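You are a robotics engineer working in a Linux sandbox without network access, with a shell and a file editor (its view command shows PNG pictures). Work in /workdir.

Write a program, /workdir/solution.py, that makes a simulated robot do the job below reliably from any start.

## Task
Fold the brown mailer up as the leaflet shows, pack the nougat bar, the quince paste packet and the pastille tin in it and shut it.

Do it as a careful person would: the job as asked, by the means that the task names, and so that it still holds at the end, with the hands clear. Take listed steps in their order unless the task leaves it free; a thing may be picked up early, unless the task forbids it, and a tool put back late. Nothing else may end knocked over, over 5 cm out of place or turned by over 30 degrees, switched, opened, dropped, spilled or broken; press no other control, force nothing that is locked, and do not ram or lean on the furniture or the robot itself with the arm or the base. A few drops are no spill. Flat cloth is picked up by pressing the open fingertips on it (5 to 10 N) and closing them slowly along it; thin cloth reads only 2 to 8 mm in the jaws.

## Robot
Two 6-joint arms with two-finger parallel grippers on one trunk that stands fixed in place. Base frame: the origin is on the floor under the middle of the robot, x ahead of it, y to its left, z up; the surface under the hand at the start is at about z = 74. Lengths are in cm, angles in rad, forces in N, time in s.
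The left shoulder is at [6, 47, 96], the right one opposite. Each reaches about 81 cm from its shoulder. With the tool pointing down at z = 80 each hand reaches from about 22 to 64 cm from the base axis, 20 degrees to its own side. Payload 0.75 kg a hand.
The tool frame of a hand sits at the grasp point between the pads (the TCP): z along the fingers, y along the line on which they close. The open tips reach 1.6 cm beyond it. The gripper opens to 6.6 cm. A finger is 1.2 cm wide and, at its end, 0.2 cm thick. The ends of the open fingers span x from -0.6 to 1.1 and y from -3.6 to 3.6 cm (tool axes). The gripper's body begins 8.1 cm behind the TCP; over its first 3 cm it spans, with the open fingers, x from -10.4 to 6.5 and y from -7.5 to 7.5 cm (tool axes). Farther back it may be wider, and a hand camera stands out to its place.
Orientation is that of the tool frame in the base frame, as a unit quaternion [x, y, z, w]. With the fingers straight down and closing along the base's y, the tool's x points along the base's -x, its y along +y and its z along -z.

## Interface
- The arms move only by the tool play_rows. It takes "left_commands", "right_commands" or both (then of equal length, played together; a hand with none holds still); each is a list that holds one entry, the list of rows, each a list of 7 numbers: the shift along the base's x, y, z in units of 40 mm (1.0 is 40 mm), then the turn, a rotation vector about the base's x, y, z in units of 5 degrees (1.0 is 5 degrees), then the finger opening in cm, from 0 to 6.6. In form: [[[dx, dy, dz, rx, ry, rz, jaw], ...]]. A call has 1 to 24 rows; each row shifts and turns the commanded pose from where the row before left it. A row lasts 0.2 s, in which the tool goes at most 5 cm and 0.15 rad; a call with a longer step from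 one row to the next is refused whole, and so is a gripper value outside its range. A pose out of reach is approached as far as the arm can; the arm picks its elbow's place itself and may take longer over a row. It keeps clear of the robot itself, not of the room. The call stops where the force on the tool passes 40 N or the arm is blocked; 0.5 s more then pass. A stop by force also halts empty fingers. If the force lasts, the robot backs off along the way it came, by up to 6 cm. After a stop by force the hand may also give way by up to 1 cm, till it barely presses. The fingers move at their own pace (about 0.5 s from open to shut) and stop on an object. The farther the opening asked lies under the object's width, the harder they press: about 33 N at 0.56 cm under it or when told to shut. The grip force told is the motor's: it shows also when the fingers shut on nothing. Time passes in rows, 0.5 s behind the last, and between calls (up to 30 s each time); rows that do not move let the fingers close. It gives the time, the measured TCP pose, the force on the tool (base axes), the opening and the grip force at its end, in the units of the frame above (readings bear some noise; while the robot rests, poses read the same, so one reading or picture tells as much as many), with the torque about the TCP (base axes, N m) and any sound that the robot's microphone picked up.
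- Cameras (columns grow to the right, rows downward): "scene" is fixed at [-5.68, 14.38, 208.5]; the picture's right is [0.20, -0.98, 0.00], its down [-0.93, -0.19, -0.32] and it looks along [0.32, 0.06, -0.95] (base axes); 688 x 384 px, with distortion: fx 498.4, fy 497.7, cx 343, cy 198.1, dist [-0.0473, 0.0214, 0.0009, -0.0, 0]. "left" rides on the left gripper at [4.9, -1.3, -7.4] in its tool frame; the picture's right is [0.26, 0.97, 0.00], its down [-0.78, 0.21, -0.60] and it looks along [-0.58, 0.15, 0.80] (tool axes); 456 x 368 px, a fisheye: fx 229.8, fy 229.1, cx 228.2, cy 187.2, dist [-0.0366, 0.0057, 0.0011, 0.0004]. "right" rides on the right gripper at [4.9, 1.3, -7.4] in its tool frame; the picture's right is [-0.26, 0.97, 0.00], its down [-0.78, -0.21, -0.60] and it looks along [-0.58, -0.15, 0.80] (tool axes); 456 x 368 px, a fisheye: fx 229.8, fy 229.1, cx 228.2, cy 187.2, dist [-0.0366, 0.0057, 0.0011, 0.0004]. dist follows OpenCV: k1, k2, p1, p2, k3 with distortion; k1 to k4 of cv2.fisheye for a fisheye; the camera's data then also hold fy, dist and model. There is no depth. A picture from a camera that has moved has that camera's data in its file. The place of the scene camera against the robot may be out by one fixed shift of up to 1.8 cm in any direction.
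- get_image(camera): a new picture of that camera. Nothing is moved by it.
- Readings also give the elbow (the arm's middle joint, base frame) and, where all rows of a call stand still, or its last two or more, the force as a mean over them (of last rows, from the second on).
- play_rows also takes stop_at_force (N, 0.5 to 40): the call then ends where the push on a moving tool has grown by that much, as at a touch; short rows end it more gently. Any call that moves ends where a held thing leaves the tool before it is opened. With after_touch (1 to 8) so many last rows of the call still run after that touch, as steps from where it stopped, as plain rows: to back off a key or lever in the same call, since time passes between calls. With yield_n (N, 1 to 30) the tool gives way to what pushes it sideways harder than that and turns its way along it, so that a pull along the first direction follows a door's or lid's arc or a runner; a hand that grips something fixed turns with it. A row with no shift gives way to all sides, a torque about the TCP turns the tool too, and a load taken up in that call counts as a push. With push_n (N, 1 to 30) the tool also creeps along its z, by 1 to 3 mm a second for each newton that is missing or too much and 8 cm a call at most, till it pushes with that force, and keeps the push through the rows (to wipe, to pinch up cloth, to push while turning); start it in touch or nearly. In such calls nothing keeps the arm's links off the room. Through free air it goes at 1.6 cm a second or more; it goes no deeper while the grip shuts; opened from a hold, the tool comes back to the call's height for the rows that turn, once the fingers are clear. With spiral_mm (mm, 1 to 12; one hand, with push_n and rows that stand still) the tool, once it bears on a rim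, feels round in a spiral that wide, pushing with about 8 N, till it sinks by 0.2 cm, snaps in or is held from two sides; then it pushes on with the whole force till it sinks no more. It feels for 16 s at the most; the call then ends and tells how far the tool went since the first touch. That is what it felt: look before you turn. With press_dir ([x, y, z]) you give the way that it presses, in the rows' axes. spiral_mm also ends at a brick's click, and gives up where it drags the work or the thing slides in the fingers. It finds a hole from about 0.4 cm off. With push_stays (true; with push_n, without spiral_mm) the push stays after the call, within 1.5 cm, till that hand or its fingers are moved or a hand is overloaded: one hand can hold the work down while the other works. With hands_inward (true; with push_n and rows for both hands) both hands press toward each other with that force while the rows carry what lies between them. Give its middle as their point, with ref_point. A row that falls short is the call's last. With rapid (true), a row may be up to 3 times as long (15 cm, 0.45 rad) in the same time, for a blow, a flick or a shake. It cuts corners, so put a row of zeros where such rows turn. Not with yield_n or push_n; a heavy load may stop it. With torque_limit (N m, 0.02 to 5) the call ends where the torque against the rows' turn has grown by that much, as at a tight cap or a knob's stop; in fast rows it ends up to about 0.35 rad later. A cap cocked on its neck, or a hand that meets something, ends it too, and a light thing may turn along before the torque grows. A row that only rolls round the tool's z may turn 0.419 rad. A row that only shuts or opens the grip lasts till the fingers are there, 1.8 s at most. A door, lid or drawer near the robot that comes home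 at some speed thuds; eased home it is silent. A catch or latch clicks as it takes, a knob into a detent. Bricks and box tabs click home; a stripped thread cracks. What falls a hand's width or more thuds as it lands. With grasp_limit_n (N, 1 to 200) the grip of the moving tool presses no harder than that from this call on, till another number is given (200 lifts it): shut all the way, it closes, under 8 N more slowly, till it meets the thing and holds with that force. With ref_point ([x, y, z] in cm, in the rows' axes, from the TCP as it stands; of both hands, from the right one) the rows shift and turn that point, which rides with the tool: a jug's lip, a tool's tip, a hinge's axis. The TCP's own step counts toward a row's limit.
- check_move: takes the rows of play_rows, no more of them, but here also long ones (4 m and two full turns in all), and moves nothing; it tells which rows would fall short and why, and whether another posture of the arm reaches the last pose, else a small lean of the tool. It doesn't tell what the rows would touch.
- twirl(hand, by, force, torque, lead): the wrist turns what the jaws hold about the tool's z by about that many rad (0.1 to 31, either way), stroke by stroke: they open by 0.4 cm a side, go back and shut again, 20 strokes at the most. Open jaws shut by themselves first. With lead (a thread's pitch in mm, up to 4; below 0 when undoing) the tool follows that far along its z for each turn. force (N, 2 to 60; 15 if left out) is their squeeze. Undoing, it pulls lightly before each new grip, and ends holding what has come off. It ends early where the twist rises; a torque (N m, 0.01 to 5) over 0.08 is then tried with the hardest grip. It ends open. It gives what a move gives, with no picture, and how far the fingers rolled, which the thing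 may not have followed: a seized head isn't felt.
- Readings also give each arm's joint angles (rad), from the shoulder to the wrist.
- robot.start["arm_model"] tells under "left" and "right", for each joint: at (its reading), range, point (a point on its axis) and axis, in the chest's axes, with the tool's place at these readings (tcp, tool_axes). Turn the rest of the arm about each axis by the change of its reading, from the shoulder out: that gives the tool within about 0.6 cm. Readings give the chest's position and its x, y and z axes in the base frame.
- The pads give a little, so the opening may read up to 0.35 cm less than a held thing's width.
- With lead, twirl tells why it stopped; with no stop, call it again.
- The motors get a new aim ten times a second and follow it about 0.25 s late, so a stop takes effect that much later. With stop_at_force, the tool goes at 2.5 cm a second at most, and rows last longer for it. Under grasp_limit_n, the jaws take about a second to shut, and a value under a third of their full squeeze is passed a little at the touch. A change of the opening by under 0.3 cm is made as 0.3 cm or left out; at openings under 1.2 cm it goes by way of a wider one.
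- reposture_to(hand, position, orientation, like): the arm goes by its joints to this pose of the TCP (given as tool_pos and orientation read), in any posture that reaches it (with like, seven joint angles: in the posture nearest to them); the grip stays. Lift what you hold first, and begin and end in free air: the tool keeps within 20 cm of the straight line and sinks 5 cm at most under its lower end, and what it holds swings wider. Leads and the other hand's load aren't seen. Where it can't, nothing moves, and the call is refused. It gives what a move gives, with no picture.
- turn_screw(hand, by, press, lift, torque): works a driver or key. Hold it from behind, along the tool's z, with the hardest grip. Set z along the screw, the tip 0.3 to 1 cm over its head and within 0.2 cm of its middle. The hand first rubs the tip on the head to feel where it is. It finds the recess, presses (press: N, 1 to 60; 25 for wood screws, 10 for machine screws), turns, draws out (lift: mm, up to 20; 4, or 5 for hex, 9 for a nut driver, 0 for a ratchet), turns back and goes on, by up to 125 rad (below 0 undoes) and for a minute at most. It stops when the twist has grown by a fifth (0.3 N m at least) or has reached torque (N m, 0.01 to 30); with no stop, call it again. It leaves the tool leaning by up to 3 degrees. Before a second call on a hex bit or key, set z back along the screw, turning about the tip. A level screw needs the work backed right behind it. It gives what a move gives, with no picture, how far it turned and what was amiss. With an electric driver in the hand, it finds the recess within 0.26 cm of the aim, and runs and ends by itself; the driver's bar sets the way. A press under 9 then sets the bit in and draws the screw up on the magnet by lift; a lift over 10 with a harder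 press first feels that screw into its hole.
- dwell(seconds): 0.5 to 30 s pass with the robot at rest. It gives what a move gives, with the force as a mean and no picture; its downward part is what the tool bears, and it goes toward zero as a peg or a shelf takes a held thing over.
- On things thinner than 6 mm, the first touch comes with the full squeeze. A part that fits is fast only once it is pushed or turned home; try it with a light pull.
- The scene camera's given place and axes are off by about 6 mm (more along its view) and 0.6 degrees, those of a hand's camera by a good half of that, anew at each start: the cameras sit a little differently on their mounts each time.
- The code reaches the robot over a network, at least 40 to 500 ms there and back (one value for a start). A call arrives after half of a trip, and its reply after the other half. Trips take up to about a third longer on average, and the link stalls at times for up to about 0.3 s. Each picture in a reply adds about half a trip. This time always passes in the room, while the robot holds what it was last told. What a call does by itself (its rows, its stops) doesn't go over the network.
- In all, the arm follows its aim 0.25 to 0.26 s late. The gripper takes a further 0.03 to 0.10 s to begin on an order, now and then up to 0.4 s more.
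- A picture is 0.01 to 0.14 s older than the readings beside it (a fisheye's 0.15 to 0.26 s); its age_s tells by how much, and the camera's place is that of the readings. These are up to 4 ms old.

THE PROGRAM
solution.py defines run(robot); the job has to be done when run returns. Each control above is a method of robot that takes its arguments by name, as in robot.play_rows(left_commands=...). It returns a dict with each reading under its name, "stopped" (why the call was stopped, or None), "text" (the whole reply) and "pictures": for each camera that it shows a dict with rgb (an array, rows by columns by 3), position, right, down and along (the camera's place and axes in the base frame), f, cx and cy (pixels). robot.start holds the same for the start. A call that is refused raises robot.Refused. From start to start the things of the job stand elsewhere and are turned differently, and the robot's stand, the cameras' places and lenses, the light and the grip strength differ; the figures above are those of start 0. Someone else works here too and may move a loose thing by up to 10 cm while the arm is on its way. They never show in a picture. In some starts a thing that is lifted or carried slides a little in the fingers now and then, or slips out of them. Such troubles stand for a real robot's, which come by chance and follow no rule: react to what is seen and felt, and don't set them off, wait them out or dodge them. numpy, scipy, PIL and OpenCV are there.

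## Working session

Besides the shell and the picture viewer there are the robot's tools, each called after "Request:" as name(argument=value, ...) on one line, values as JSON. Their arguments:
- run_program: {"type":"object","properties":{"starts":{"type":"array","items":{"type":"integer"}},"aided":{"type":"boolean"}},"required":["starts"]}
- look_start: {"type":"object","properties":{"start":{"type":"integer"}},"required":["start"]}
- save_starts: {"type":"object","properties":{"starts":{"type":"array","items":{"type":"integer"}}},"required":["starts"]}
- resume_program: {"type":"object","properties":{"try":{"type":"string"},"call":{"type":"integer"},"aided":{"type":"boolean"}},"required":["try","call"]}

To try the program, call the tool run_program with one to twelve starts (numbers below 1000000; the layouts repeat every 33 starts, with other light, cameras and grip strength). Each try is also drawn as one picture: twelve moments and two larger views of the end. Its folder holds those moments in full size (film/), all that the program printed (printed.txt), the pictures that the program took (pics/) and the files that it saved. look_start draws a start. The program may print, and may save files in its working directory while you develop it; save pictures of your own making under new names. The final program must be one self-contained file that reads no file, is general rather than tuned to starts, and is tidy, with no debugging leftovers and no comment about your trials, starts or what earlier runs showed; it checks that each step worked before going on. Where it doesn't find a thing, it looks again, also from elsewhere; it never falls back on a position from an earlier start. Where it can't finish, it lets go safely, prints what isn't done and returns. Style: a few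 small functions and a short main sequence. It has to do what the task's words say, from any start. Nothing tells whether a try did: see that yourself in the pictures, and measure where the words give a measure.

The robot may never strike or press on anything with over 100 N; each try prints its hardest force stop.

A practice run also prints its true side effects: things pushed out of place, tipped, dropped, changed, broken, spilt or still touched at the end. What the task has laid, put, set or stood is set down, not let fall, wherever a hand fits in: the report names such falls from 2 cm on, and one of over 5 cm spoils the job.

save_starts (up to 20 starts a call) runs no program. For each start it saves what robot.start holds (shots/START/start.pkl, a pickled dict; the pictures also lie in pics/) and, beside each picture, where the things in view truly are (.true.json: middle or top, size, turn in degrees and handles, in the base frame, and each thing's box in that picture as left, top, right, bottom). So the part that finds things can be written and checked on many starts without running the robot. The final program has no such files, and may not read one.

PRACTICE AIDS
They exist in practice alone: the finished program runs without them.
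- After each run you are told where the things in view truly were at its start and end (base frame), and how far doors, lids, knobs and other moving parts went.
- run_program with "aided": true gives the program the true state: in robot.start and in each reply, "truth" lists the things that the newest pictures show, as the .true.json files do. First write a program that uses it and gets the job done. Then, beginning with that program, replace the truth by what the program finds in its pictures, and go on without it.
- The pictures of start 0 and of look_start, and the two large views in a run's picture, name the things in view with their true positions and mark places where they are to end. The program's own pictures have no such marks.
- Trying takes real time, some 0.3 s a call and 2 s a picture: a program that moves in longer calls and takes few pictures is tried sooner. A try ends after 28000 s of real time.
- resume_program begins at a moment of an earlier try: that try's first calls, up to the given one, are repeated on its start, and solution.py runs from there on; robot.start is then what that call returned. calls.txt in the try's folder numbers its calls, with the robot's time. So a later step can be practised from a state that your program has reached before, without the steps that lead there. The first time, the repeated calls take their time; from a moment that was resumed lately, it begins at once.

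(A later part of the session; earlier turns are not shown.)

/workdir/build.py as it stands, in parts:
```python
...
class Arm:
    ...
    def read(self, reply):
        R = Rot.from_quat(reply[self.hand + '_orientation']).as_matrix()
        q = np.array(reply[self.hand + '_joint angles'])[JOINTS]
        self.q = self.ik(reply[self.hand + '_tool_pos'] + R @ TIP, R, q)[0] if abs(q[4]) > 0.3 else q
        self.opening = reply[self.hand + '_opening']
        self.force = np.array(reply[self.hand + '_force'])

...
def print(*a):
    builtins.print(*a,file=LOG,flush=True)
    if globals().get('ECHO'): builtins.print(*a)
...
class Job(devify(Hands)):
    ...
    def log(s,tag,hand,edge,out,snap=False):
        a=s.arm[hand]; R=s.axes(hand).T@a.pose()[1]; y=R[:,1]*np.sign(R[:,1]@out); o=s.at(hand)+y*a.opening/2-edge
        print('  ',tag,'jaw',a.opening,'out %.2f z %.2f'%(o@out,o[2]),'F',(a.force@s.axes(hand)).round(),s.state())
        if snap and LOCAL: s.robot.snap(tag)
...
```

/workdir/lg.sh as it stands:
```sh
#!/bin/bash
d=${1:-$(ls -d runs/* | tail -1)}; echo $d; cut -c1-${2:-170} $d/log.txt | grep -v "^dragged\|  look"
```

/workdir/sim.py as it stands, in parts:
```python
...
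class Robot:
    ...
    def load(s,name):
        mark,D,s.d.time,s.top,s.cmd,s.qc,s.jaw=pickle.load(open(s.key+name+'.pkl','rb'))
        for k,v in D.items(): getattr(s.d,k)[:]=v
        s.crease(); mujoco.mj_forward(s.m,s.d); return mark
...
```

```bash
cd /workdir; ./lg.sh runs/043_start33 150 | awk '/== back/{f=1} f' | head -120
```

```text
== back 160 257
-- fold the back wall 0 257
pinch 0.22 r  F=76 Rw=38
back max r  B=135 Rw=8 lid=-79
out r  B=73 Rw=2 lid=-42
== right 182 311
-- fold the right ears 0 311
steady 0.0 l F [-13.  15.  23.]  
ear r e [-0.  -0.3 -0.4]  Rbe=164 Ri=16 B=60
ear r e [ 0.7  1.  -0.5] box[-0.4 -0.4 -3. ] Rfe=171 Rbe=85
out r  Rfe=91
-- raise the right wall 0 344
swung r e [ 0.2  0.2 -0.4]  Ro=64 Rt=8 Ri=34
pushed r e [ 0.5  0.3 -0.5]  Ro=94 Rfe=106 Rt=1 Rbe=97 Ri=21
out r e [-0.   0.4  0.3]  Ro=44 Rfe=91 Rbe=85
-- latch the right wall 0 368
front held r F [ 4. -4. 14.]  F=92
upright l  Rbe=88 B=92 lid=-31 Lw=13
  MISLOOK [0.  0.2 0.3] Rfe=84/91 Lw=0/12
rolled 3.38 z2.8 r  Ro=89 Rt=74 Ri=81
  STOP stopped in row 3 (right hand): the held thing left the tool; the commanded pose is now the
near 1.22 z2.8 r  Rt=68 Ri=109
wiped 0.94 z2.5 r F [-7.  6. 17.]  Rt=68 Ri=112
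turned 1.48 z2.4 r F [10. -2. 15.]  Rt=68 Ri=112
off 3.24 z8.8 r e [-0.1  0.  -0.6]  Ro=50 F=86 Rt=40 Ri=67
pressed 0.0 z7.0 r e [ 0.1 -0.2  0.7] F [ 3. -0. 24.]  Ro=45 Rfe=97 Rt=40 Rbe=92 Ri=82
rolled 3.17 z2.9 r  Ro=88 Rfe=89 Rt=58 Rbe=89 Ri=97 lid=-28
near 1.33 z2.8 r  Rt=64 Ri=114
wiped 0.94 z2.2 r F [-9.  6. 14.]  Rt=65 Ri=115
turned 1.58 z2.0 r F [ 7. -3. 14.]  Rt=66 Ri=114
off 3.17 z8.7 r e [ 0.1  0.  -0.7]  Ro=50 Rt=40 Ri=69
pressed 0.0 z7.1 r e [-0.2 -0.1  0.8] F [-4.  2. 21.]  Ro=46 Rfe=95 Rt=43 Ri=79
rolled 3.53 z2.8 r  Ro=88 Rfe=89 Rt=53 Ri=100
  STOP stopped in row 3 (right hand): the held thing left the tool; the commanded pose is now the
near 1.08 z2.8 r  Rt=62 Ri=117
wiped 0.94 z2.3 r F [-7.  5. 15.]  Rt=63 Ri=117
turned 1.51 z2.1 r F [ 6. -2. 14.]  Rt=66 Ri=114
off 3.2 z8.9 r e [-0.1  0.1 -0.5]  Ro=50 F=84 Rt=40 Ri=70
pressed 0.0 z7.2 r e [-0.1 -0.1  0.9] F [-2. -3. 23.]  Rfe=94 Rt=37 Ri=83
  MISLOOK [-0.   0.3  0.2] Rfe=84/91 Rt=2/39 Ri=86/70 lid=-39/-30
out r e [-0.1 -0.   0.4]  Ro=43 Rfe=91 Ri=70
latch the right wall: not far enough
-- latch the right wall 1 520
rolled 3.35 z2.7 r e [ 0.2  0.  -0.4]  Ro=89 Rt=56 Ri=98
  STOP stopped in row 3 (right hand): the held thing left the tool; the commanded pose is now the
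near 1.33 z2.7 r  Rt=62 Ri=115
wiped 0.97 z2.4 r F [-3.  4. 14.]  Rt=63 Ri=116
turned 1.55 z2.1 r F [11. -4. 14.]  Rt=66 Ri=114
off 3.24 z8.8 r e [ 0.1  0.  -0.6]  Ro=50 Rt=40 Ri=70
pressed 0.0 z7.1 r e [-0.2 -0.1  0.8] F [-4.  1. 22.]  Ro=48 Rfe=96 Rt=40 Ri=80
rolled 3.28 z2.8 r  Ro=88 Rfe=89 Rt=55 Ri=99
near 1.3 z2.6 r e [ 0.2  0.  -0.5]  Rt=62 Ri=116
wiped 0.94 z2.4 r F [-7.  4. 18.]  Rt=63 Ri=117
turned 1.55 z2.2 r F [ 9. -4. 16.]  Rt=66 Ri=114
off 3.24 z8.4 r e [ 0.3  0.  -0.9]  Ro=51 Rt=40 Ri=71
pressed 0.0 z7.0 r e [-0.  -0.1  0.7] F [-2. -1. 22.]  Ro=44 Rfe=94 Rt=42 Ri=80
rolled 3.31 z2.8 r  Ro=88 Rfe=89 Rt=55 Ri=100
near 0.97 z2.7 r e [ 0.2  0.2 -0.4]  Rt=62 Ri=118
wiped 0.86 z2.7 r F [-6.  5. 20.]  Rt=63 Ri=117
turned 1.48 z2.6 r e [-0.1  0.3  0.4] F [13. -6. 21.]  Rt=65 Ri=115
off 3.24 z8.5 r e [ 0.3  0.2 -0.9]  Ro=52 Rt=40 Ri=72
pressed 0.0 z7.0 r e [ 0.  -0.2  0.7] F [-2.  1. 22.]  Ro=43 Rfe=94 Rt=43 Ri=79
  MISLOOK [-0.   0.   0.3] Rt=4/40 Ri=86/70 lid=-36/-30
out r  Rfe=91 Rt=40 Ri=70
latch the right wall: not far enough
-- latch the right wall 2 630
rolled 3.38 z2.8 r  Ro=88 Rt=53 Ri=101
near 1.22 z2.8 r  Rt=61 Ri=118
wiped 0.9 z2.6 r F [-6.  3. 21.]  Rt=62 Ri=118
turned 1.48 z2.5 r F [11. -7. 20.]  Rt=65 Ri=115
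off 3.17 z8.6 r e [ 0.2  0.3 -0.8]  Ro=50 Rt=40 Ri=71
pressed 0.0 z7.0 r e [ 0.  -0.   0.7] F [-2.  1. 21.]  Ro=42 Rfe=94 Rt=43 Ri=80
rolled 3.35 z2.8 r  Ro=88 Rfe=89 Rt=53 Ri=101
near 1.12 z2.8 r  Rt=61 Ri=118
wiped 0.97 z2.1 r F [-10.   6.  14.]  Rt=62 Ri=117
turned 1.58 z1.9 r F [ 7. -3. 14.]  Rt=66 Ri=114
off 3.24 z8.6 r e [ 0.3  0.2 -0.8]  Ro=54 Rt=40 Ri=72
pressed 0.0 z6.9 r e [-0.1 -0.2  0.6] F [-1. -1. 21.]  Ro=42 Rfe=94 Rt=43 Ri=80 Lw=10
rolled 3.42 z2.8 r  Ro=88 Rfe=89 Rt=52 Ri=102
near 1.3 z2.7 r e [ 0.2 -0.  -0.4]  Rt=61 Ri=117
wiped 0.94 z2.4 r F [-5.  3. 17.]  Rt=62 Ri=118
turned 1.55 z2.3 r F [ 8. -4. 16.]  Rt=66 Ri=114
off 3.17 z8.5 r e [ 0.4  0.3 -0.8]  Ro=59 Rt=41 Ri=74
pressed 0.0 z7.1 r e [-0.1 -0.2  0.8] F [-0. -1. 24.]  Ro=47 Rfe=95 Rt=39 Ri=82
  MISLOOK [-0.   0.   0.5] Rt=5/40 Ri=88/71
out r e [0.  0.  0.4]  Ro=43 Rfe=91 Ri=71 lid=-31
latch the right wall: not far enough
-- latch the right wall 3 740
rolled 3.24 z2.8 r  Ro=88 Rt=54 Ri=101
near 1.26 z2.7 r e [ 0.   0.2 -0.4]  Rt=61 Ri=118
wiped 0.97 z2.0 r e [ 0.   0.  -0.4] F [-8.  5. 14.]  Rt=62 Ri=118
turned 1.58 z1.7 r e [-0.2  0.  -0.5] F [ 3. -2. 15.]  Rt=66 Ri=114
off 3.28 z8.6 r e [ 0.   0.2 -0.8]  Ro=58 Rt=41 Ri=73
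pressed 0.0 z6.7 r e [ 0.1 -0.3  0.4] F [ 1. -0. 22.] box[ 0.1 -0.1  1.5] Ro=37 Rt=43 Ri=81
rolled 3.35 z2.7 r e [ 0.1  0.2 -0.4]  Ro=88 Rt=53 Ri=102
near 0.97 z2.6 r e [ 0.   0.2 -0.5]  Rt=61 Ri=119
wiped 0.9 z2.5 r F [-6.  4. 21.]  Rt=62 Ri=118
turned 1.51 z2.4 r F [ 8. -4. 17.]  Rt=65 Ri=115
off 3.2 z8.3 r e [ 0.2  0.4 -1. ]  Ro=59 Rt=41 Ri=74
pressed 0.0 z7.1 r e [ 0.1 -0.2  0.8] F [-0. -3. 24.]  Ro=46 Rfe=94 Rt=40 Ri=82
rolled 3.31 z2.8 r  Ro=88 Rfe=89 Rt=54 Ri=103
near 1.22 z2.8 r  Rt=61 Ri=118
wiped 0.9 z2.6 r F [-6.  4. 19.]  Rt=62 Ri=118
turned 1.48 z2.4 r F [ 9. -5. 19.]  Rt=65 Ri=115
off 3.17 z8.6 r e [ 0.4  0.2 -0.8]  Ro=51 Rt=40 Ri=72
pressed 0.0 z6.7 r e [ 0.1 -0.3  0.4] F [-1.  2. 21.]  Ro=38 Rfe=92 Rt=43 Ri=81
  MISLOOK [-0.  0. -0.] Rt=5/40 Ri=89/71
out r  Rt=40 Ri=71
latch the right wall: not far enough
FAILED could not latch the right wall
failed r  
time 856.2
```

```bash
cd /workdir; for d in runs/043_start{34,37,43,63,54,64,98,73,58,62}; do ./lg.sh $d 130 | awk 'NR==1{print} /-- latch the right wall 0/{f=1} /== left/{f=0} f' | grep -v MISLOOK | head -16; done
```

```text
runs/043_start34
-- latch the right wall 0 555
front held r F [ 5. -5. 14.] box[ 0.4  0.2 -0.6] F=92 B=55 Rfe=88
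upright l  lid=-31 Lw=18 B=91
rolled 3.38 z3.1 r  F=86 Rbe=89 Ro=88 Rt=78 Ri=75
  STOP stopped in row 3 (right hand): the held thing left the tool; the commanded pose is now the
near 1.3 z3.0 r  Rt=69 Ri=108
wiped 0.94 z2.5 r F [-3.  3. 16.]  Rt=69 Ri=111
turned 1.39 z2.3 r F [ 9. -2. 14.]  Rt=79 Ri=101
TEXT ['heard: click, click']
off 3.19 z9.0 r e [ 0.  -0.1 -0.4]  Rt=78 Ri=101
pressed 0.0 z6.7 r e [ 0.2 -0.1  0.4] F [ 5. -4. 26.]  Rt=94 Ri=86
out r e [-0.2  0.   0.4]  
runs/043_start37
-- latch the right wall 0 649
front held r F [ 2. -3. 14.]  lid=-46 F=92
upright l F [-9. 14.  0.]  lid=-36 Lw=18 B=91 Rbe=87
rolled 3.5 z3.1 r  F=88 Ro=89 Rt=98 Ri=50
near 2.22 z3.2 r e [-0.6  0.1  0.1]  Rt=98 Ri=62
wiped 2.3 z3.0 r e [-0.5  0.1  0.6] F [-10.   5.  24.]  Rt=98 Ri=63
turned 2.73 z2.9 r e [-0.9  0.1  0.7] F [ 7. -2. 19.]  Rbe=95 Rfe=94 Rt=91 Ri=71
off 3.19 z8.5 r e [ 0.1  0.1 -0.9]  Rbe=87 Ro=50 Rfe=89 Rt=57 Ri=57
pressed 0.0 z7.1 r e [ 0.1 -0.2  0.8] F [ 2.  0. 26.]  Rbe=94 Rfe=95 Rt=43 Ri=77
rolled 3.46 z2.9 r  Rbe=89 Ro=88 Rfe=90 Rt=75 Ri=78
  STOP stopped in row 3 (right hand): the held thing left the tool; the commanded pose is now the
near 1.23 z3.0 r  Rt=69 Ri=109
wiped 1.09 z2.2 r  Rt=69 Ri=110
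TEXT ['heard: click, click']
turned 1.53 z1.6 r e [ 0.1 -0.3 -0.6]  Rt=83 Ri=97
runs/043_start43
-- latch the right wall 0 523
front held r F [ 4. -4. 14.]  F=92
upright l  B=91 lid=-33 Lw=18
rolled 3.46 z2.9 r  F=89 Ro=88 Rbe=89 Rt=78 Ri=74
  STOP stopped in row 3 (right hand): the held thing left the tool; the commanded pose is now the
near 1.06 z2.9 r  Rt=69 Ri=110
wiped 0.92 z2.6 r F [-11.  12.  16.]  Rt=72 Ri=108
TEXT ['heard: click, click']
turned 1.42 z2.5 r F [ 9. -3. 15.]  Rt=80 Ri=100
off 3.2 z8.7 r e [ 0.   0.  -0.6]  Rt=78 Ri=101
pressed 0.0 z6.5 r F [ 5. -6. 26.]  Rt=94 Ri=86
out r  Lw=16
runs/043_start63
-- latch the right wall 0 600
front held r  F=92 lid=-44
upright l  B=92 lid=-36 Lw=16
rolled 3.4 z3.1 r  Rfe=89 Ro=88 Rt=78 Ri=76
near 1.1 z3.0 r  Rt=69 Ri=109
wiped 0.99 z2.3 r F [-14.   8.  12.]  Rt=72 Ri=108
TEXT ['heard: click, click']
turned 1.54 z2.0 r F [10. -6. 15.]  Rt=80 Ri=100
off 3.21 z8.5 r e [ 0.4  0.4 -0.8] t2 F=90 Rt=79 Ri=101
pressed 0.0 z6.7 r e [ 0.1 -0.2  0.4] F [-2.  1. 24.]  Rt=94 Ri=86
out r  
runs/043_start54
-- latch the right wall 0 438
front held r F [ 6. -6. 15.]  F=92
upright l  B=91 lid=-31 Lw=19
rolled 3.39 z3.0 r  F=89 Ro=88 Rt=78 Ri=75
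  STOP stopped in row 3 (right hand): the held thing left the tool; the commanded pose is now the
near 1.23 z2.9 r  Rfe=90 Rt=71 Ri=108
wiped 0.88 z2.9 r e [0.1 0.3 0.5] F [-8.  7. 22.]  Rt=72 Ri=108
TEXT ['heard: click, click']
turned 1.36 z2.8 r e [-0.2  0.3  0.6] F [13. -3. 19.]  Rt=80 Ri=100
off 3.22 z8.7 r e [-0.1 -0.1 -0.6]  Rt=78 Ri=101
pressed 0.0 z6.4 r e [ 0.4 -0.1  0.1] F [-3. -0. 19.]  Rt=93 Ri=87
out r  
runs/043_start64
-- latch the right wall 0 410
front held r  F=92
upright l F [-4. 13.  1.]  B=92 lid=-31 Lw=13
rolled 3.31 z3.0 r  Ro=88 Rt=78 Ri=73 F=88
  STOP stopped in row 3 (right hand): the held thing left the tool; the commanded pose is now the
near 1.08 z2.8 r  Rt=69 Ri=110
wiped 0.94 z2.5 r F [-10.   6.  16.]  Rt=68 Ri=112
turned 1.4 z2.3 r F [ 7. -2. 14.]  Rt=75 Ri=106
off 3.24 z8.9 r e [ 0.1  0.1 -0.5]  Rt=72 Ri=107
TEXT ['heard: click, click']
pressed 0.0 z6.5 r F [-3.  4. 19.]  Rt=85 Ri=96 Lw=10
out r  Ri=93
runs/043_start98
-- latch the right wall 0 385
front held r F [ 5. -4. 13.]  F=92
upright l F [-7. 13.  0.]  B=92 lid=-30 Lw=14
rolled 3.42 z2.7 r  Rt=76 Ro=89 Ri=80 Rfe=89 F=88
near 1.22 z2.7 r e [ 0.1  0.  -0.4]  Rt=71 Ri=109
wiped 0.87 z2.7 r F [-9.  1. 25.]  Rt=71 Ri=109
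TEXT ['heard: click, click']
turned 1.41 z2.6 r e [-0.2  0.1  0.4] F [13. -4. 21.]  Rt=80 Ri=100
off 3.19 z8.4 r e [ 0.4  0.1 -1. ]  Rt=79 Ri=100
pressed 0.0 z6.4 r F [ 3. -5. 21.]  Rt=94 Ri=86
out r  
runs/043_start73
-- latch the right wall 0 412
front held r F [ 3. -4. 14.]  Rfe=88 F=92
upright l F [-8. 13. -1.]  B=92 Lw=12 lid=-30
rolled 3.28 z2.9 r  Ro=88 Rt=75 F=86 Ri=76
near 1.27 z2.8 r  Rt=69 Ri=111
wiped 0.89 z2.7 r F [-6.  3. 21.]  Rt=71 Ri=109
turned 1.34 z2.6 r e [-0.3  0.1  0.4] F [10. -6. 21.]  Rt=79 Ri=101
off 3.23 z8.5 r e [ 0.2  0.2 -0.8]  Rt=77 Ri=102
TEXT ['heard: click, click']
pressed 0.0 z6.3 r e [ 0.2 -0.4  0. ] F [-0.  0. 20.]  Rt=94 Ri=87
out r e [-0.2 -0.   0.4]  
runs/043_start58
-- latch the right wall 0 430
front held r F [ 7. -5. 15.]  F=92
upright l F [-7. 14. -1.]  B=92 lid=-32 Lw=14
rolled 3.38 z2.7 r e [ 0.2  0.2 -0.4]  Ro=88 Rt=77 Ri=79 F=89
near 1.2 z2.7 r e [ 0.1  0.2 -0.4]  Rt=70 Ri=109
wiped 0.88 z2.6 r F [-8.  3. 23.]  Rt=70 Ri=110 Rfe=90
turned 1.4 z2.5 r F [12. -5. 19.]  Rt=79 Ri=101
TEXT ['heard: click, click']
off 3.15 z8.0 r e [ 0.2  0.3 -1.3]  Rt=78 Ri=101
pressed 0.0 z6.6 r F [-3.  2. 19.]  Rt=84 Ri=96
out r  lid=-29
runs/043_start62
-- latch the right wall 0 524
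front held r F [ 6. -4. 14.]  F=92
upright l F [-6. 14. -0.]  B=92 lid=-31 Lw=12
rolled 3.32 z3.1 r  Rt=78 Ri=75 Ro=88 F=88
near 1.27 z2.9 r  Rt=69 Ri=110
wiped 0.9 z2.7 r F [-10.   7.  19.]  Rt=69 Ri=111
turned 1.43 z2.5 r e [-0.4  0.1  0.3] F [13. -4. 18.]  Rt=78 Ri=103
off 3.22 z8.4 r e [ 0.4  0.1 -0.9]  Rt=76 Ri=103
TEXT ['heard: click, click']
pressed 0.0 z6.6 r e [ 0.4 -0.2  0.3] F [-1. -1. 21.]  Rt=94 Ri=87
out r e [ 0.1 -0.   0.4]  lid=-28
```

```bash
cd /workdir; python - <<'E'
import pickle,glob,numpy as np
for d in sorted(glob.glob('runs/043_start*')):
    V=pickle.load(open(d+'/views.pkl','rb'))
    print(d)
    n=0
    for s in V['shots']:
        if s['cam']=='scene' and (s['tag'].startswith(('rolled','off','upright'))):
            A=s['ang']; 
            if n<(9 if d.endswith(('16','33')) else 3): print('  ',s['tag'][:22].ljust(22),round(s['t']),*[f"{k}={A[k]}" + ('' if k in s['fresh'] else '*') for k in ('front','back','right outer','right top','right inner','right front ear','right back ear')], 'tilt',s['truth']['brown mailer'].get('tilt'))
            n+=1
E
```

```text
runs/043_start16
   upright                438 front=92.4 back=92.2 right outer=41.8 right top=1.3* right inner=20.9* right front ear=89.5 right back ear=87.9 tilt 0
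   upright                449 front=88.5* back=92.0 right outer=41.8* right top=1.3 right inner=20.9 right front ear=89.4* right back ear=87.5* tilt 0
   rolled 3.4 z3.1        466 front=88.4 back=91.2 right outer=88.2 right top=77.8 right inner=76.2 right front ear=89.5 right back ear=89.4 tilt 0
   off 3.23 z8.6          479 front=88.4 back=91.6 right outer=54.3 right top=43.3 right inner=68.7 right front ear=89.5 right back ear=88.1 tilt 0
   rolled 3.37 z2.7       503 front=88.3 back=91.3 right outer=88.1 right top=56.8 right inner=97.7 right front ear=89.5 right back ear=89.4 tilt 0
   off 3.23 z8.6          516 front=88.3 back=91.5 right outer=51.5 right top=41.8 right inner=67.8 right front ear=89.5 right back ear=87.9 tilt 0
   rolled 3.3 z2.8        539 front=88.2 back=91.3 right outer=88.4 right top=56.6 right inner=100.5 right front ear=89.5 right back ear=89.4 tilt 0
   off 3.23 z8.6          553 front=88.1 back=91.6 right outer=53.2 right top=42.3 right inner=70.1 right front ear=89.5 right back ear=88.0 tilt 1
   rolled 3.27 z2.9       583 front=88.1 back=91.3 right outer=88.0 right top=56.4 right inner=97.1 right front ear=89.5 right back ear=89.4 tilt 0
runs/043_start33
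   upright                398 front=92.4 back=92.4 right outer=43.3 right top=1.3* right inner=20.9* right front ear=90.9 right back ear=88.0 tilt 0
   upright                409 front=90.9* back=92.4 right outer=43.2* right top=1.2 right inner=20.9 right front ear=90.9* right back ear=88.0* tilt 0
   rolled 3.38 z2.8       425 front=90.8 back=91.3 right outer=89.0 right top=74.3 right inner=81.4 right front ear=90.9 right back ear=89.5 tilt 0
   off 3.24 z8.8          438 front=86.4 back=91.4 right outer=50.0 right top=39.7 right inner=66.6 right front ear=89.5 right back ear=87.7 tilt 0
   rolled 3.17 z2.9       460 front=86.4 back=91.3 right outer=88.2 right top=58.0 right inner=97.1 right front ear=89.3 right back ear=89.4 tilt 0
   off 3.17 z8.7          473 front=84.2 back=91.5 right outer=50.3 right top=39.7 right inner=68.6 right front ear=89.1 right back ear=87.8 tilt 0
   rolled 3.53 z2.8       495 front=84.7 back=91.4 right outer=88.0 right top=52.9 right inner=100.2 right front ear=89.2 right back ear=89.4 tilt 0
   off 3.2 z8.9           508 front=83.6 back=91.8 right outer=50.2 right top=39.7 right inner=69.8 right front ear=89.1 right back ear=88.0 tilt 0
   rolled 3.35 z2.7       536 front=84.2 back=91.3 right outer=89.1 right top=56.1 right inner=98.3 right front ear=90.9 right back ear=89.5 tilt 0
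runs/043_start34
   upright                591 front=92.4 back=90.9 right outer=43.2 right top=1.2* right inner=20.4* right front ear=88.0 right back ear=86.8 tilt 0
   upright                603 front=88.3* back=91.3 right outer=43.1* right top=1.2 right inner=20.4 right front ear=84.1* right back ear=87.1* tilt 0
   rolled 3.38 z3.1       621 front=86.5 back=91.2 right outer=88.1 right top=78.0 right inner=74.9 right front ear=89.3 right back ear=89.4 tilt 0
runs/043_start37
   upright                678 front=92.4 back=91.3 right outer=42.3 right top=1.3* right inner=19.3* right front ear=89.8 right back ear=87.2 tilt 0
   upright                689 front=88.3* back=91.1 right outer=42.3* right top=1.3 right inner=19.3 right front ear=89.8* right back ear=87.0* tilt 0
   rolled 3.5 z3.1        704 front=88.3 back=90.8 right outer=88.8 right top=97.9 right inner=49.6 right front ear=89.8 right back ear=89.5 tilt 0
runs/043_start43
   upright                553 front=92.4 back=91.2 right outer=43.0 right top=1.3* right inner=20.1* right front ear=91.2 right back ear=87.2 tilt 0
   upright                563 front=88.7* back=91.4 right outer=42.9* right top=1.3 right inner=20.1 right front ear=91.2* right back ear=87.2* tilt 0
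   rolled 3.46 z2.9       579 front=88.7 back=91.2 right outer=88.0 right top=77.7 right inner=73.9 right front ear=89.9 right back ear=89.4 tilt 0
runs/043_start54
   upright                473 front=92.5 back=91.2 right outer=43.6 right top=1.3* right inner=20.2* right front ear=88.1 right back ear=91.9 tilt 0
   upright                484 front=89.5* back=91.5 right outer=43.5* right top=1.3 right inner=20.2 right front ear=86.9* right back ear=91.9* tilt 0
   rolled 3.39 z3.0       502 front=89.2 back=91.2 right outer=88.1 right top=78.0 right inner=74.8 right front ear=89.4 right back ear=89.4 tilt 0
runs/043_start58
   upright                462 front=92.4 back=92.4 right outer=42.8 right top=1.3* right inner=20.7* right front ear=88.0 right back ear=89.3 tilt 0
   upright                474 front=89.3* back=92.1 right outer=42.8* right top=1.3 right inner=20.7 right front ear=87.2* right back ear=89.3* tilt 0
   rolled 3.38 z2.7       491 front=89.1 back=91.2 right outer=88.3 right top=77.2 right inner=78.6 right front ear=89.4 right back ear=89.4 tilt 0
runs/043_start62
   upright                558 front=92.4 back=92.4 right outer=43.8 right top=1.3* right inner=20.6* right front ear=91.7 right back ear=91.4 tilt 0
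   upright                569 front=88.6* back=92.2 right outer=43.8* right top=1.3 right inner=20.6 right front ear=91.7* right back ear=91.4* tilt 0
   rolled 3.32 z3.1       587 front=88.5 back=91.2 right outer=88.2 right top=78.0 right inner=75.1 right front ear=90.0 right back ear=89.4 tilt 0
runs/043_start63
   upright                631 front=92.4 back=91.5 right outer=42.1 right top=1.3* right inner=20.1* right front ear=88.0 right back ear=87.6 tilt 0
   upright                642 front=90.9* back=91.4 right outer=42.1* right top=1.3 right inner=20.1 right front ear=86.7* right back ear=87.7* tilt 0
   rolled 3.4 z3.1        658 front=89.9 back=91.2 right outer=88.2 right top=77.8 right inner=76.3 right front ear=89.4 right back ear=89.4 tilt 0
runs/043_start64
   upright                442 front=92.4 back=92.1 right outer=43.2 right top=1.3* right inner=20.6* right front ear=88.3 right back ear=89.9 tilt 0
   upright                453 front=87.7* back=92.2 right outer=43.2* right top=1.3 right inner=20.6 right front ear=88.3* right back ear=89.9* tilt 0
   rolled 3.31 z3.0       469 front=87.7 back=91.2 right outer=88.0 right top=78.4 right inner=72.8 right front ear=89.3 right back ear=89.4 tilt 0
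runs/043_start73
   upright                444 front=92.4 back=92.4 right outer=41.1 right top=1.3* right inner=20.4* right front ear=88.0 right back ear=88.9 tilt 0
   upright                454 front=88.4* back=92.3 right outer=41.1* right top=1.3 right inner=20.4 right front ear=84.1* right back ear=88.9* tilt 0
   rolled 3.28 z2.9       471 front=86.5 back=91.2 right outer=88.0 right top=75.4 right inner=76.4 right front ear=89.3 right back ear=89.4 tilt 0
runs/043_start98
   upright                416 front=92.4 back=92.4 right outer=42.6 right top=1.3* right inner=20.2* right front ear=88.0 right back ear=88.4 tilt 0
   upright                426 front=88.3* back=92.3 right outer=42.6* right top=1.3 right inner=20.2 right front ear=86.4* right back ear=88.4* tilt 0
   rolled 3.42 z2.7       443 front=87.9 back=91.2 right outer=88.8 right top=75.5 right inner=79.8 right front ear=89.4 right back ear=89.5 tilt 0
```

```bash
cd /workdir; python - <<'E'
import glob,re
for d in sorted(glob.glob('runs/04[23]_start*')):
    L=open(d+'/log.txt').read().split('\n'); out=[]
    for side in ('right','left'):
        idx=[i for i,l in enumerate(L) if l.startswith('rolled') and f' {side[0]} ' in l]
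        s=''
        for i in idx[:3]:
            seg=L[i:i+12]; 
            j=next((k for k,l in enumerate(seg[1:],1) if l.startswith(('rolled','out'))),len(seg)); seg=seg[:j]
            t=[]
            for l in seg:
                if l.startswith(('near','wiped','turned','off','pressed')):
                    m=re.search(r'[RL]t=(\d+)',l); n=re.search(r'[RL]i=(\d+)',l); w=l.split()
                    t.append(f"{w[0][0]}{m[1] if m else ''}/{n[1] if n else ''}"+(f"({w[1]},{w[2]})" if w[0] in('wiped','turned') else ''))
                if 'click' in l: t.append('CL')
            s+=' '.join(t)+' || '
        if s: print(d[5:].replace('_start','/'),side[0],s)
E
```

```text
042/17 r n69/109 w71/109(0.99,z1.8) t77/103(1.63,z1.5) o75/104 CL p94/86 || 
042/17 l n70/103 w70/109(1.15,z2.3) CL t82/98(1.54,z1.8) o82/97 p94/86 || 
042/18 r n69/109 w71/109(0.87,z2.7) CL t80/101(1.4,z2.6) o79/101 p92/88 || 
042/18 l n97/65 w96/66(2.27,z2.9) t70/110(1.48,z2.7) o55/60 p44/76 || n70/108 CL w81/100(0.95,z2.5) t84/97(1.48,z2.3) o83/96 p94/86 || 
042/19 r n69/110 w70/111(0.88,z2.5) t76/104(1.4,z2.4) o74/105 CL p94/86 || 
042/19 l n70/103 w70/106(1.35,z1.7) CL t81/100(1.6,z1.6) o81/99 p94/86 || 
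042/20 r n68/108 w74/106(0.96,z2.3) CL t80/100(1.41,z2.0) o79/100 p92/88 || 
042/20 l n97/65 w96/66(2.19,z3.1) t88/75(2.37,z3.3) o58/57 p44/76 || n69/110 CL w80/100(0.93,z2.7) t83/97(1.38,z2.6) o83/96 p94/86 || 
042/21 r n69/110 w70/110(0.89,z2.8) t73/107(1.39,z2.7) o40/64 p45/78 || n67/113 w68/112(0.92,z2.3) t74/106(1.49,z2.1) o72/107 CL p85/96 || 
042/21 l n97/65 w97/65(2.21,z3.0) t76/104(1.42,z2.7) o78/101 CL p94/86 || 
042/22 r n69/110 w77/104(0.9,z2.8) CL t80/100(1.39,z2.7) o79/100 p94/86 || 
042/22 l n70/103 w71/103(1.39,z2.6) CL t81/99(1.41,z2.4) o81/98 p95/86 || 
042/23 r n72/101 w71/104(1.44,z2.4) CL t80/101(1.66,z1.3) o78/101 p89/90 || 
042/23 l n95/68 w94/69(2.27,z2.6) t77/103(1.5,z2.4) o80/100 CL p94/86 || 
042/24 r n70/110 w78/102(0.9,z2.6) CL t81/100(1.4,z2.5) o80/100 p94/87 || 
042/24 l n97/65 w96/66(2.21,z3.0) t88/75(2.49,z3.1) o55/58 p44/76 || n69/110 CL w80/100(1.01,z2.3) t84/97(1.43,z2.0) o83/96 p94/86 || 
042/25 r n70/110 w72/109(0.88,z2.7) CL t80/101(1.44,z2.6) o78/101 p94/86 || 
042/25 l n97/65 w96/66(2.26,z2.9) t78/102(1.4,z2.7) o80/99 p94/86 || n93/87 w93/87(1.0,z2.0) t94/86(1.54,z1.7) o92/87 p94/86 || n93/87 w93/88(0.92,z2.5) t94/86(1.4,z2.4) o92/87 p94/86 || 
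042/27 r n70/109 w71/109(0.9,z2.4) t74/106(1.48,z2.3) o72/107 CL p94/86 || 
042/27 l n97/64 w97/65(2.28,z2.9) t79/101(1.46,z2.5) CL o80/100 p94/86 || 
042/28 r n70/110 w73/107(0.9,z2.7) CL t80/100(1.44,z2.6) o79/100 p94/86 || 
042/28 l n82/85 w81/88(1.84,z3.0) CL t84/97(1.4,z2.6) o84/95 p94/86 || 
043/16 r n70/105 w69/111(0.92,z2.6) t69/111(1.45,z2.5) o43/69 p47/77 || n65/115 w66/114(0.92,z2.3) t67/113(1.55,z2.2) o42/68 p46/79 || n65/115 w66/114(0.92,z2.2) t67/113(1.55,z2.0) o42/70 p46/79 || 
043/33 r n68/109 w68/112(0.94,z2.5) t68/112(1.48,z2.4) o40/67 p40/82 || n64/114 w65/115(0.94,z2.2) t66/114(1.58,z2.0) o40/69 p43/79 || n62/117 w63/117(0.94,z2.3) t66/114(1.51,z2.1) o40/70 p37/83 || 
043/34 r n69/108 w69/111(0.94,z2.5) t79/101(1.39,z2.3) CL o78/101 p94/86 || 
043/34 l n97/64 w97/65(2.23,z3.0) t88/75(2.42,z3.2) o56/58 p39/80 || n71/103 w71/104(1.39,z2.4) CL t81/99(1.46,z2.2) o81/98 p94/86 || 
043/37 r n98/62 w98/63(2.3,z3.0) t91/71(2.73,z2.9) o57/57 p43/77 || n69/109 w69/110(1.09,z2.2) CL t83/97(1.53,z1.6) o83/96 p94/86 || 
043/37 l n97/64 w97/65(2.31,z2.8) t90/73(2.74,z2.8) o56/57 p40/79 || n70/106 CL w80/100(0.99,z2.2) t84/96(1.5,z1.9) o84/95 p94/86 || 
043/43 r n69/110 w72/108(0.92,z2.6) CL t80/100(1.42,z2.5) o78/101 p94/86 || 
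043/43 l n98/64 w97/65(2.31,z2.8) t72/108(1.52,z2.6) o70/109 p69/109 || n70/108 CL w80/100(0.99,z2.2) t83/98(1.52,z1.9) o82/97 p94/86 || 
043/54 r n71/108 w72/108(0.88,z2.9) CL t80/100(1.36,z2.8) o78/101 p93/87 || 
043/54 l n98/64 w97/64(2.24,z3.0) t69/111(1.4,z2.9) o56/60 p41/78 || n77/102 CL w80/100(0.94,z2.3) t83/97(1.47,z2.1) o83/96 p95/86 || 
043/58 r n70/109 w70/110(0.88,z2.6) t79/101(1.4,z2.5) CL o78/101 p84/96 || 
043/58 l n79/91 w71/104(1.43,z2.1) CL t81/99(1.57,z1.8) o81/98 p94/86 || 
043/62 r n69/110 w69/111(0.9,z2.7) t78/103(1.43,z2.5) o76/103 CL p94/87 || 
043/62 l n75/96 w73/100(1.55,z2.8) CL t81/99(1.52,z2.5) o81/98 p94/86 || 
043/63 r n69/109 w72/108(0.99,z2.3) CL t80/100(1.54,z2.0) o79/101 p94/86 || 
043/63 l n92/71 w82/86(1.92,z2.9) CL t83/97(1.44,z2.4) o83/96 p95/86 || 
043/64 r n69/110 w68/112(0.94,z2.5) t75/106(1.4,z2.3) o72/107 CL p85/96 || 
043/64 l n98/64 w97/65(2.3,z2.9) t89/74(2.66,z2.9) o56/58 p39/80 || n69/110 CL w80/100(0.9,z2.8) t82/99(1.4,z2.7) o82/98 p94/86 || 
043/73 r n69/111 w71/109(0.89,z2.7) t79/101(1.34,z2.6) o77/102 CL p94/87 || 
043/73 l n98/64 w97/65(2.35,z2.8) t88/74(2.66,z2.9) o55/61 p39/80 || n69/110 CL w81/100(0.97,z2.4) t83/98(1.5,z2.1) o83/97 p94/86 || 
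043/98 r n71/109 w71/109(0.87,z2.7) CL t80/100(1.41,z2.6) o79/100 p94/86 || 
043/98 l n98/64 w97/65(2.2,z3.1) t88/74(2.43,z3.2) o56/60 p41/79 || n70/108 CL w80/100(0.87,z2.7) t83/98(1.41,z2.6) o83/96 p94/86 || 
```

```bash
cd /workdir; python - <<'E'
import pickle,glob,numpy as np,re
for d in sorted(glob.glob('runs/04[23]_start*')):
    V=pickle.load(open(d+'/views.pkl','rb'))
    out=[]
    for s in V['shots']:
        if s['cam']=='scene' and (s['tag'].startswith(('rolled','off','upright'))):
            A=s['ang']; out.append(f"{s['tag'][:2]} F{A['front']} B{A['back']}"+(f" o{A['right outer']} t{A['right top']} i{A['right inner']}" if s['tag'][:2]=='of' else ''))
    L=open(d+'/log.txt').read().split('\n'); w=[l for l in L if l.startswith('wiped')][:1]
    print(d[5:].replace('_start','/'),' | '.join(out[:4]), w and re.findall(r'F \[.*?\]|Rt=\d+',w[0]))
E
```

```text
042/16  []
042/17 up F92.4 B92.2 | up F90.7 B91.9 | ro F90.5 B91.2 | of F87.4 B91.2 o89.8 t74.8 i104.3 ['Rt=71']
042/18 up F92.4 B92.4 | up F89.3 B91.9 | ro F89.2 B91.2 | of F89.1 B91.2 o89.7 t78.6 i100.7 ['F [-7.  4. 26.]', 'Rt=71']
042/19 up F92.4 B91.9 | up F89.4 B91.6 | ro F87.5 B91.2 | of F87.5 B91.2 o89.8 t74.1 i105.0 ['F [-7.  2. 20.]', 'Rt=70']
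042/20 up F92.4 B92.4 | up F88.2 B92.2 | ro F88.1 B91.2 | of F88.1 B90.8 o89.7 t79.1 i100.1 ['F [-9.  5. 15.]', 'Rt=74']
042/21 up F92.4 B92.4 | up F88.5 B92.0 | ro F88.4 B91.2 | of F88.3 B91.1 o50.6 t40.3 i63.8 ['F [-5.  6. 22.]', 'Rt=70']
042/22 up F92.4 B92.2 | up F89.4 B91.8 | ro F89.4 B91.2 | of F88.4 B90.5 o89.7 t78.9 i100.3 ['F [-8.  6. 19.]', 'Rt=77']
042/23 up F92.4 B91.7 | up F89.0 B91.6 | ro F89.0 B91.2 | of F88.9 B91.2 o89.7 t78.5 i100.8 ['F [-13.   6.  14.]', 'Rt=71']
042/24 up F92.4 B92.4 | up F87.6 B91.8 | ro F86.3 B91.2 | of F88.0 B91.2 o89.7 t79.5 i99.8 ['F [-5.  3. 18.]', 'Rt=78']
042/25 up F92.4 B92.4 | up F88.7 B92.3 | ro F88.6 B91.2 | of F88.5 B91.2 o89.7 t78.5 i100.8 ['F [-6.  3. 23.]', 'Rt=72']
042/27 up F92.4 B92.4 | up F89.3 B92.3 | ro F89.0 B91.2 | of F85.1 B91.2 o89.8 t72.0 i107.0 ['Rt=71']
042/28 up F92.4 B92.4 | up F88.6 B92.1 | ro F88.5 B91.2 | of F88.0 B91.2 o89.7 t79.2 i100.1 ['F [-11.   8.  20.]', 'Rt=73']
043/16 up F92.4 B92.2 | up F88.5 B92.0 | ro F88.4 B91.2 | of F88.4 B91.6 o54.3 t43.3 i68.7 ['F [-9.  5. 18.]', 'Rt=69']
043/33 up F92.4 B92.4 | up F90.9 B92.4 | ro F90.8 B91.3 | of F86.4 B91.4 o50.0 t39.7 i66.6 ['F [-7.  6. 17.]', 'Rt=68']
043/34 up F92.4 B90.9 | up F88.3 B91.3 | ro F86.5 B91.2 | of F88.0 B91.2 o89.7 t78.2 i101.0 ['F [-3.  3. 16.]', 'Rt=69']
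043/37 up F92.4 B91.3 | up F88.3 B91.1 | ro F88.3 B90.8 | of F88.2 B91.0 o50.5 t56.7 i56.9 ['F [-10.   5.  24.]', 'Rt=98']
043/43 up F92.4 B91.2 | up F88.7 B91.4 | ro F88.7 B91.2 | of F88.4 B91.0 o89.7 t78.5 i100.8 ['F [-11.  12.  16.]', 'Rt=72']
043/54 up F92.5 B91.2 | up F89.5 B91.5 | ro F89.2 B91.2 | of F89.2 B90.9 o89.7 t78.4 i100.8 ['F [-8.  7. 22.]', 'Rt=72']
043/58 up F92.4 B92.4 | up F89.3 B92.1 | ro F89.1 B91.2 | of F89.0 B91.2 o89.7 t78.0 i101.2 ['F [-8.  3. 23.]', 'Rt=70']
043/62 up F92.4 B92.4 | up F88.6 B92.2 | ro F88.5 B91.2 | of F87.5 B91.2 o89.7 t75.9 i103.3 ['F [-10.   7.  19.]', 'Rt=69']
043/63 up F92.4 B91.5 | up F90.9 B91.4 | ro F89.9 B91.2 | of F89.8 B91.1 o89.7 t78.6 i100.7 ['F [-14.   8.  12.]', 'Rt=72']
043/64 up F92.4 B92.1 | up F87.7 B92.2 | ro F87.7 B91.2 | of F87.6 B91.1 o89.8 t72.5 i106.6 ['F [-10.   6.  16.]', 'Rt=68']
043/73 up F92.4 B92.4 | up F88.4 B92.3 | ro F86.5 B91.2 | of F86.5 B91.2 o89.7 t77.3 i102.0 ['F [-6.  3. 21.]', 'Rt=71']
043/98 up F92.4 B92.4 | up F88.3 B92.3 | ro F87.9 B91.2 | of F88.0 B91.2 o89.7 t78.8 i100.4 ['F [-9.  1. 25.]', 'Rt=71']
```

```bash
cd /workdir; ./lg.sh runs/043_start58 170 | awk '/== pack/{f=1} f' | head -70; ./lg.sh runs/043_start62 170 | awk '/== pack/{f=1} f' | head -70
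```

```text
== pack 339 632
-- draw the tray near 0 632
out r  
  good nougat bar left [34.6 47.1] 180 (array([35.82, 47.18]), 2, 0.1) [36.3, 46.7, 74.8] 1.0
gripped 3.5 l  
set True [33.2, -0.5, 75.1] [33.66 -0.55 74.82] l  
  good quince paste packet right [ 49.5 -22.8] 180 None [47.9, -23.3, 74.8] -1.0
  good quince paste packet right [ 48.8 -22.8] 180 None [47.9, -23.3, 74.8] -1.0
  good quince paste packet right [ 48.8 -22.8] 180 None [47.9, -23.3, 74.8] -1.0
  good quince paste packet right [ 48.8 -22.8] 180 (array([ 48.9, -22.5]), 180, 0.5) [47.9, -23.3, 74.8] -1.0
gripped 4.4 r  
set True [33.3, -0.5, 76.7] [33.67 -0.55 76.42] r  
  MISLOOK [0.  0.1 0.6] lid=-65/-42
  good pastille tin left [49.03 37.85] 56 (array([49.33, 37.85]), 56, 0.2) [49.4, 37.3, 74.8] -124.0
gripped 4.75 l  
set True [33.4, -0.6, 78.3] [33.67 -0.54 78.02] l  
  MISLOOK [-0.   0.1  0.6] lid=-64/-42
packed l e [-0.  -0.1  1.5]  
== flaps 445 826
-- fold the flaps of the lid 0 826
fault l e [ 0.2  0.2 -0.4] box[1.6 3.6 8.6] 
  MISLOOK [ 0.1 -0.1  0.3] Rw=63/2 lid=-77/-40 tuck=-11/0
out l e [0.1 0.2 0.9]  
fold the flaps of the lid: the left hand has not got the lid
-- fold the flaps of the lid 1 853
fault l e [0.1 0.2 0.9]  
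  MISLOOK [ 0.1 -0.1  0.3] Rw=58/2 lid=-77/-40 tuck=-11/0
out l  
fold the flaps of the lid: the left hand cannot reach [48. 11. 82.]
-- fold the flaps of the lid 2 858
fault l  
  MISLOOK [ 0.1 -0.   0.2] Rw=42/2 lid=-63/-40 Lw=15/4 tuck=-17/0
out l  
fold the flaps of the lid: the left hand cannot reach [48. 11. 82.]
FAILED could not fold the flaps of the lid
failed r  
time 857.6
== pack 374 733
-- draw the tray near 0 733
out r  
  good nougat bar left [33.18 47.39] 14 (array([34.62, 47.33]), 14, 0.2) [34.6, 47.3, 74.8] 14.0
gripped 3.5 l  
set True [34.1, -0.6, 75.1] [33.89 -0.58 74.82] l  
the left hand cannot reach [34. 36. 98.]
the left hand cannot reach [34. 36. 98.]
the left hand cannot reach [34. 36. 98.]
the left hand cannot reach [34. 36. 98.]
the left hand cannot reach [34. 36. 98.]
the left hand cannot reach [34. 36. 98.]
the left hand cannot reach [34. 36. 98.]
the left hand cannot reach [34. 36. 98.]
the left hand cannot reach [34. 36. 98.]
FAILED could not carry the quince paste packet
failed r e [ 0.2 -0.4 -0.4]  
time 801.3
```

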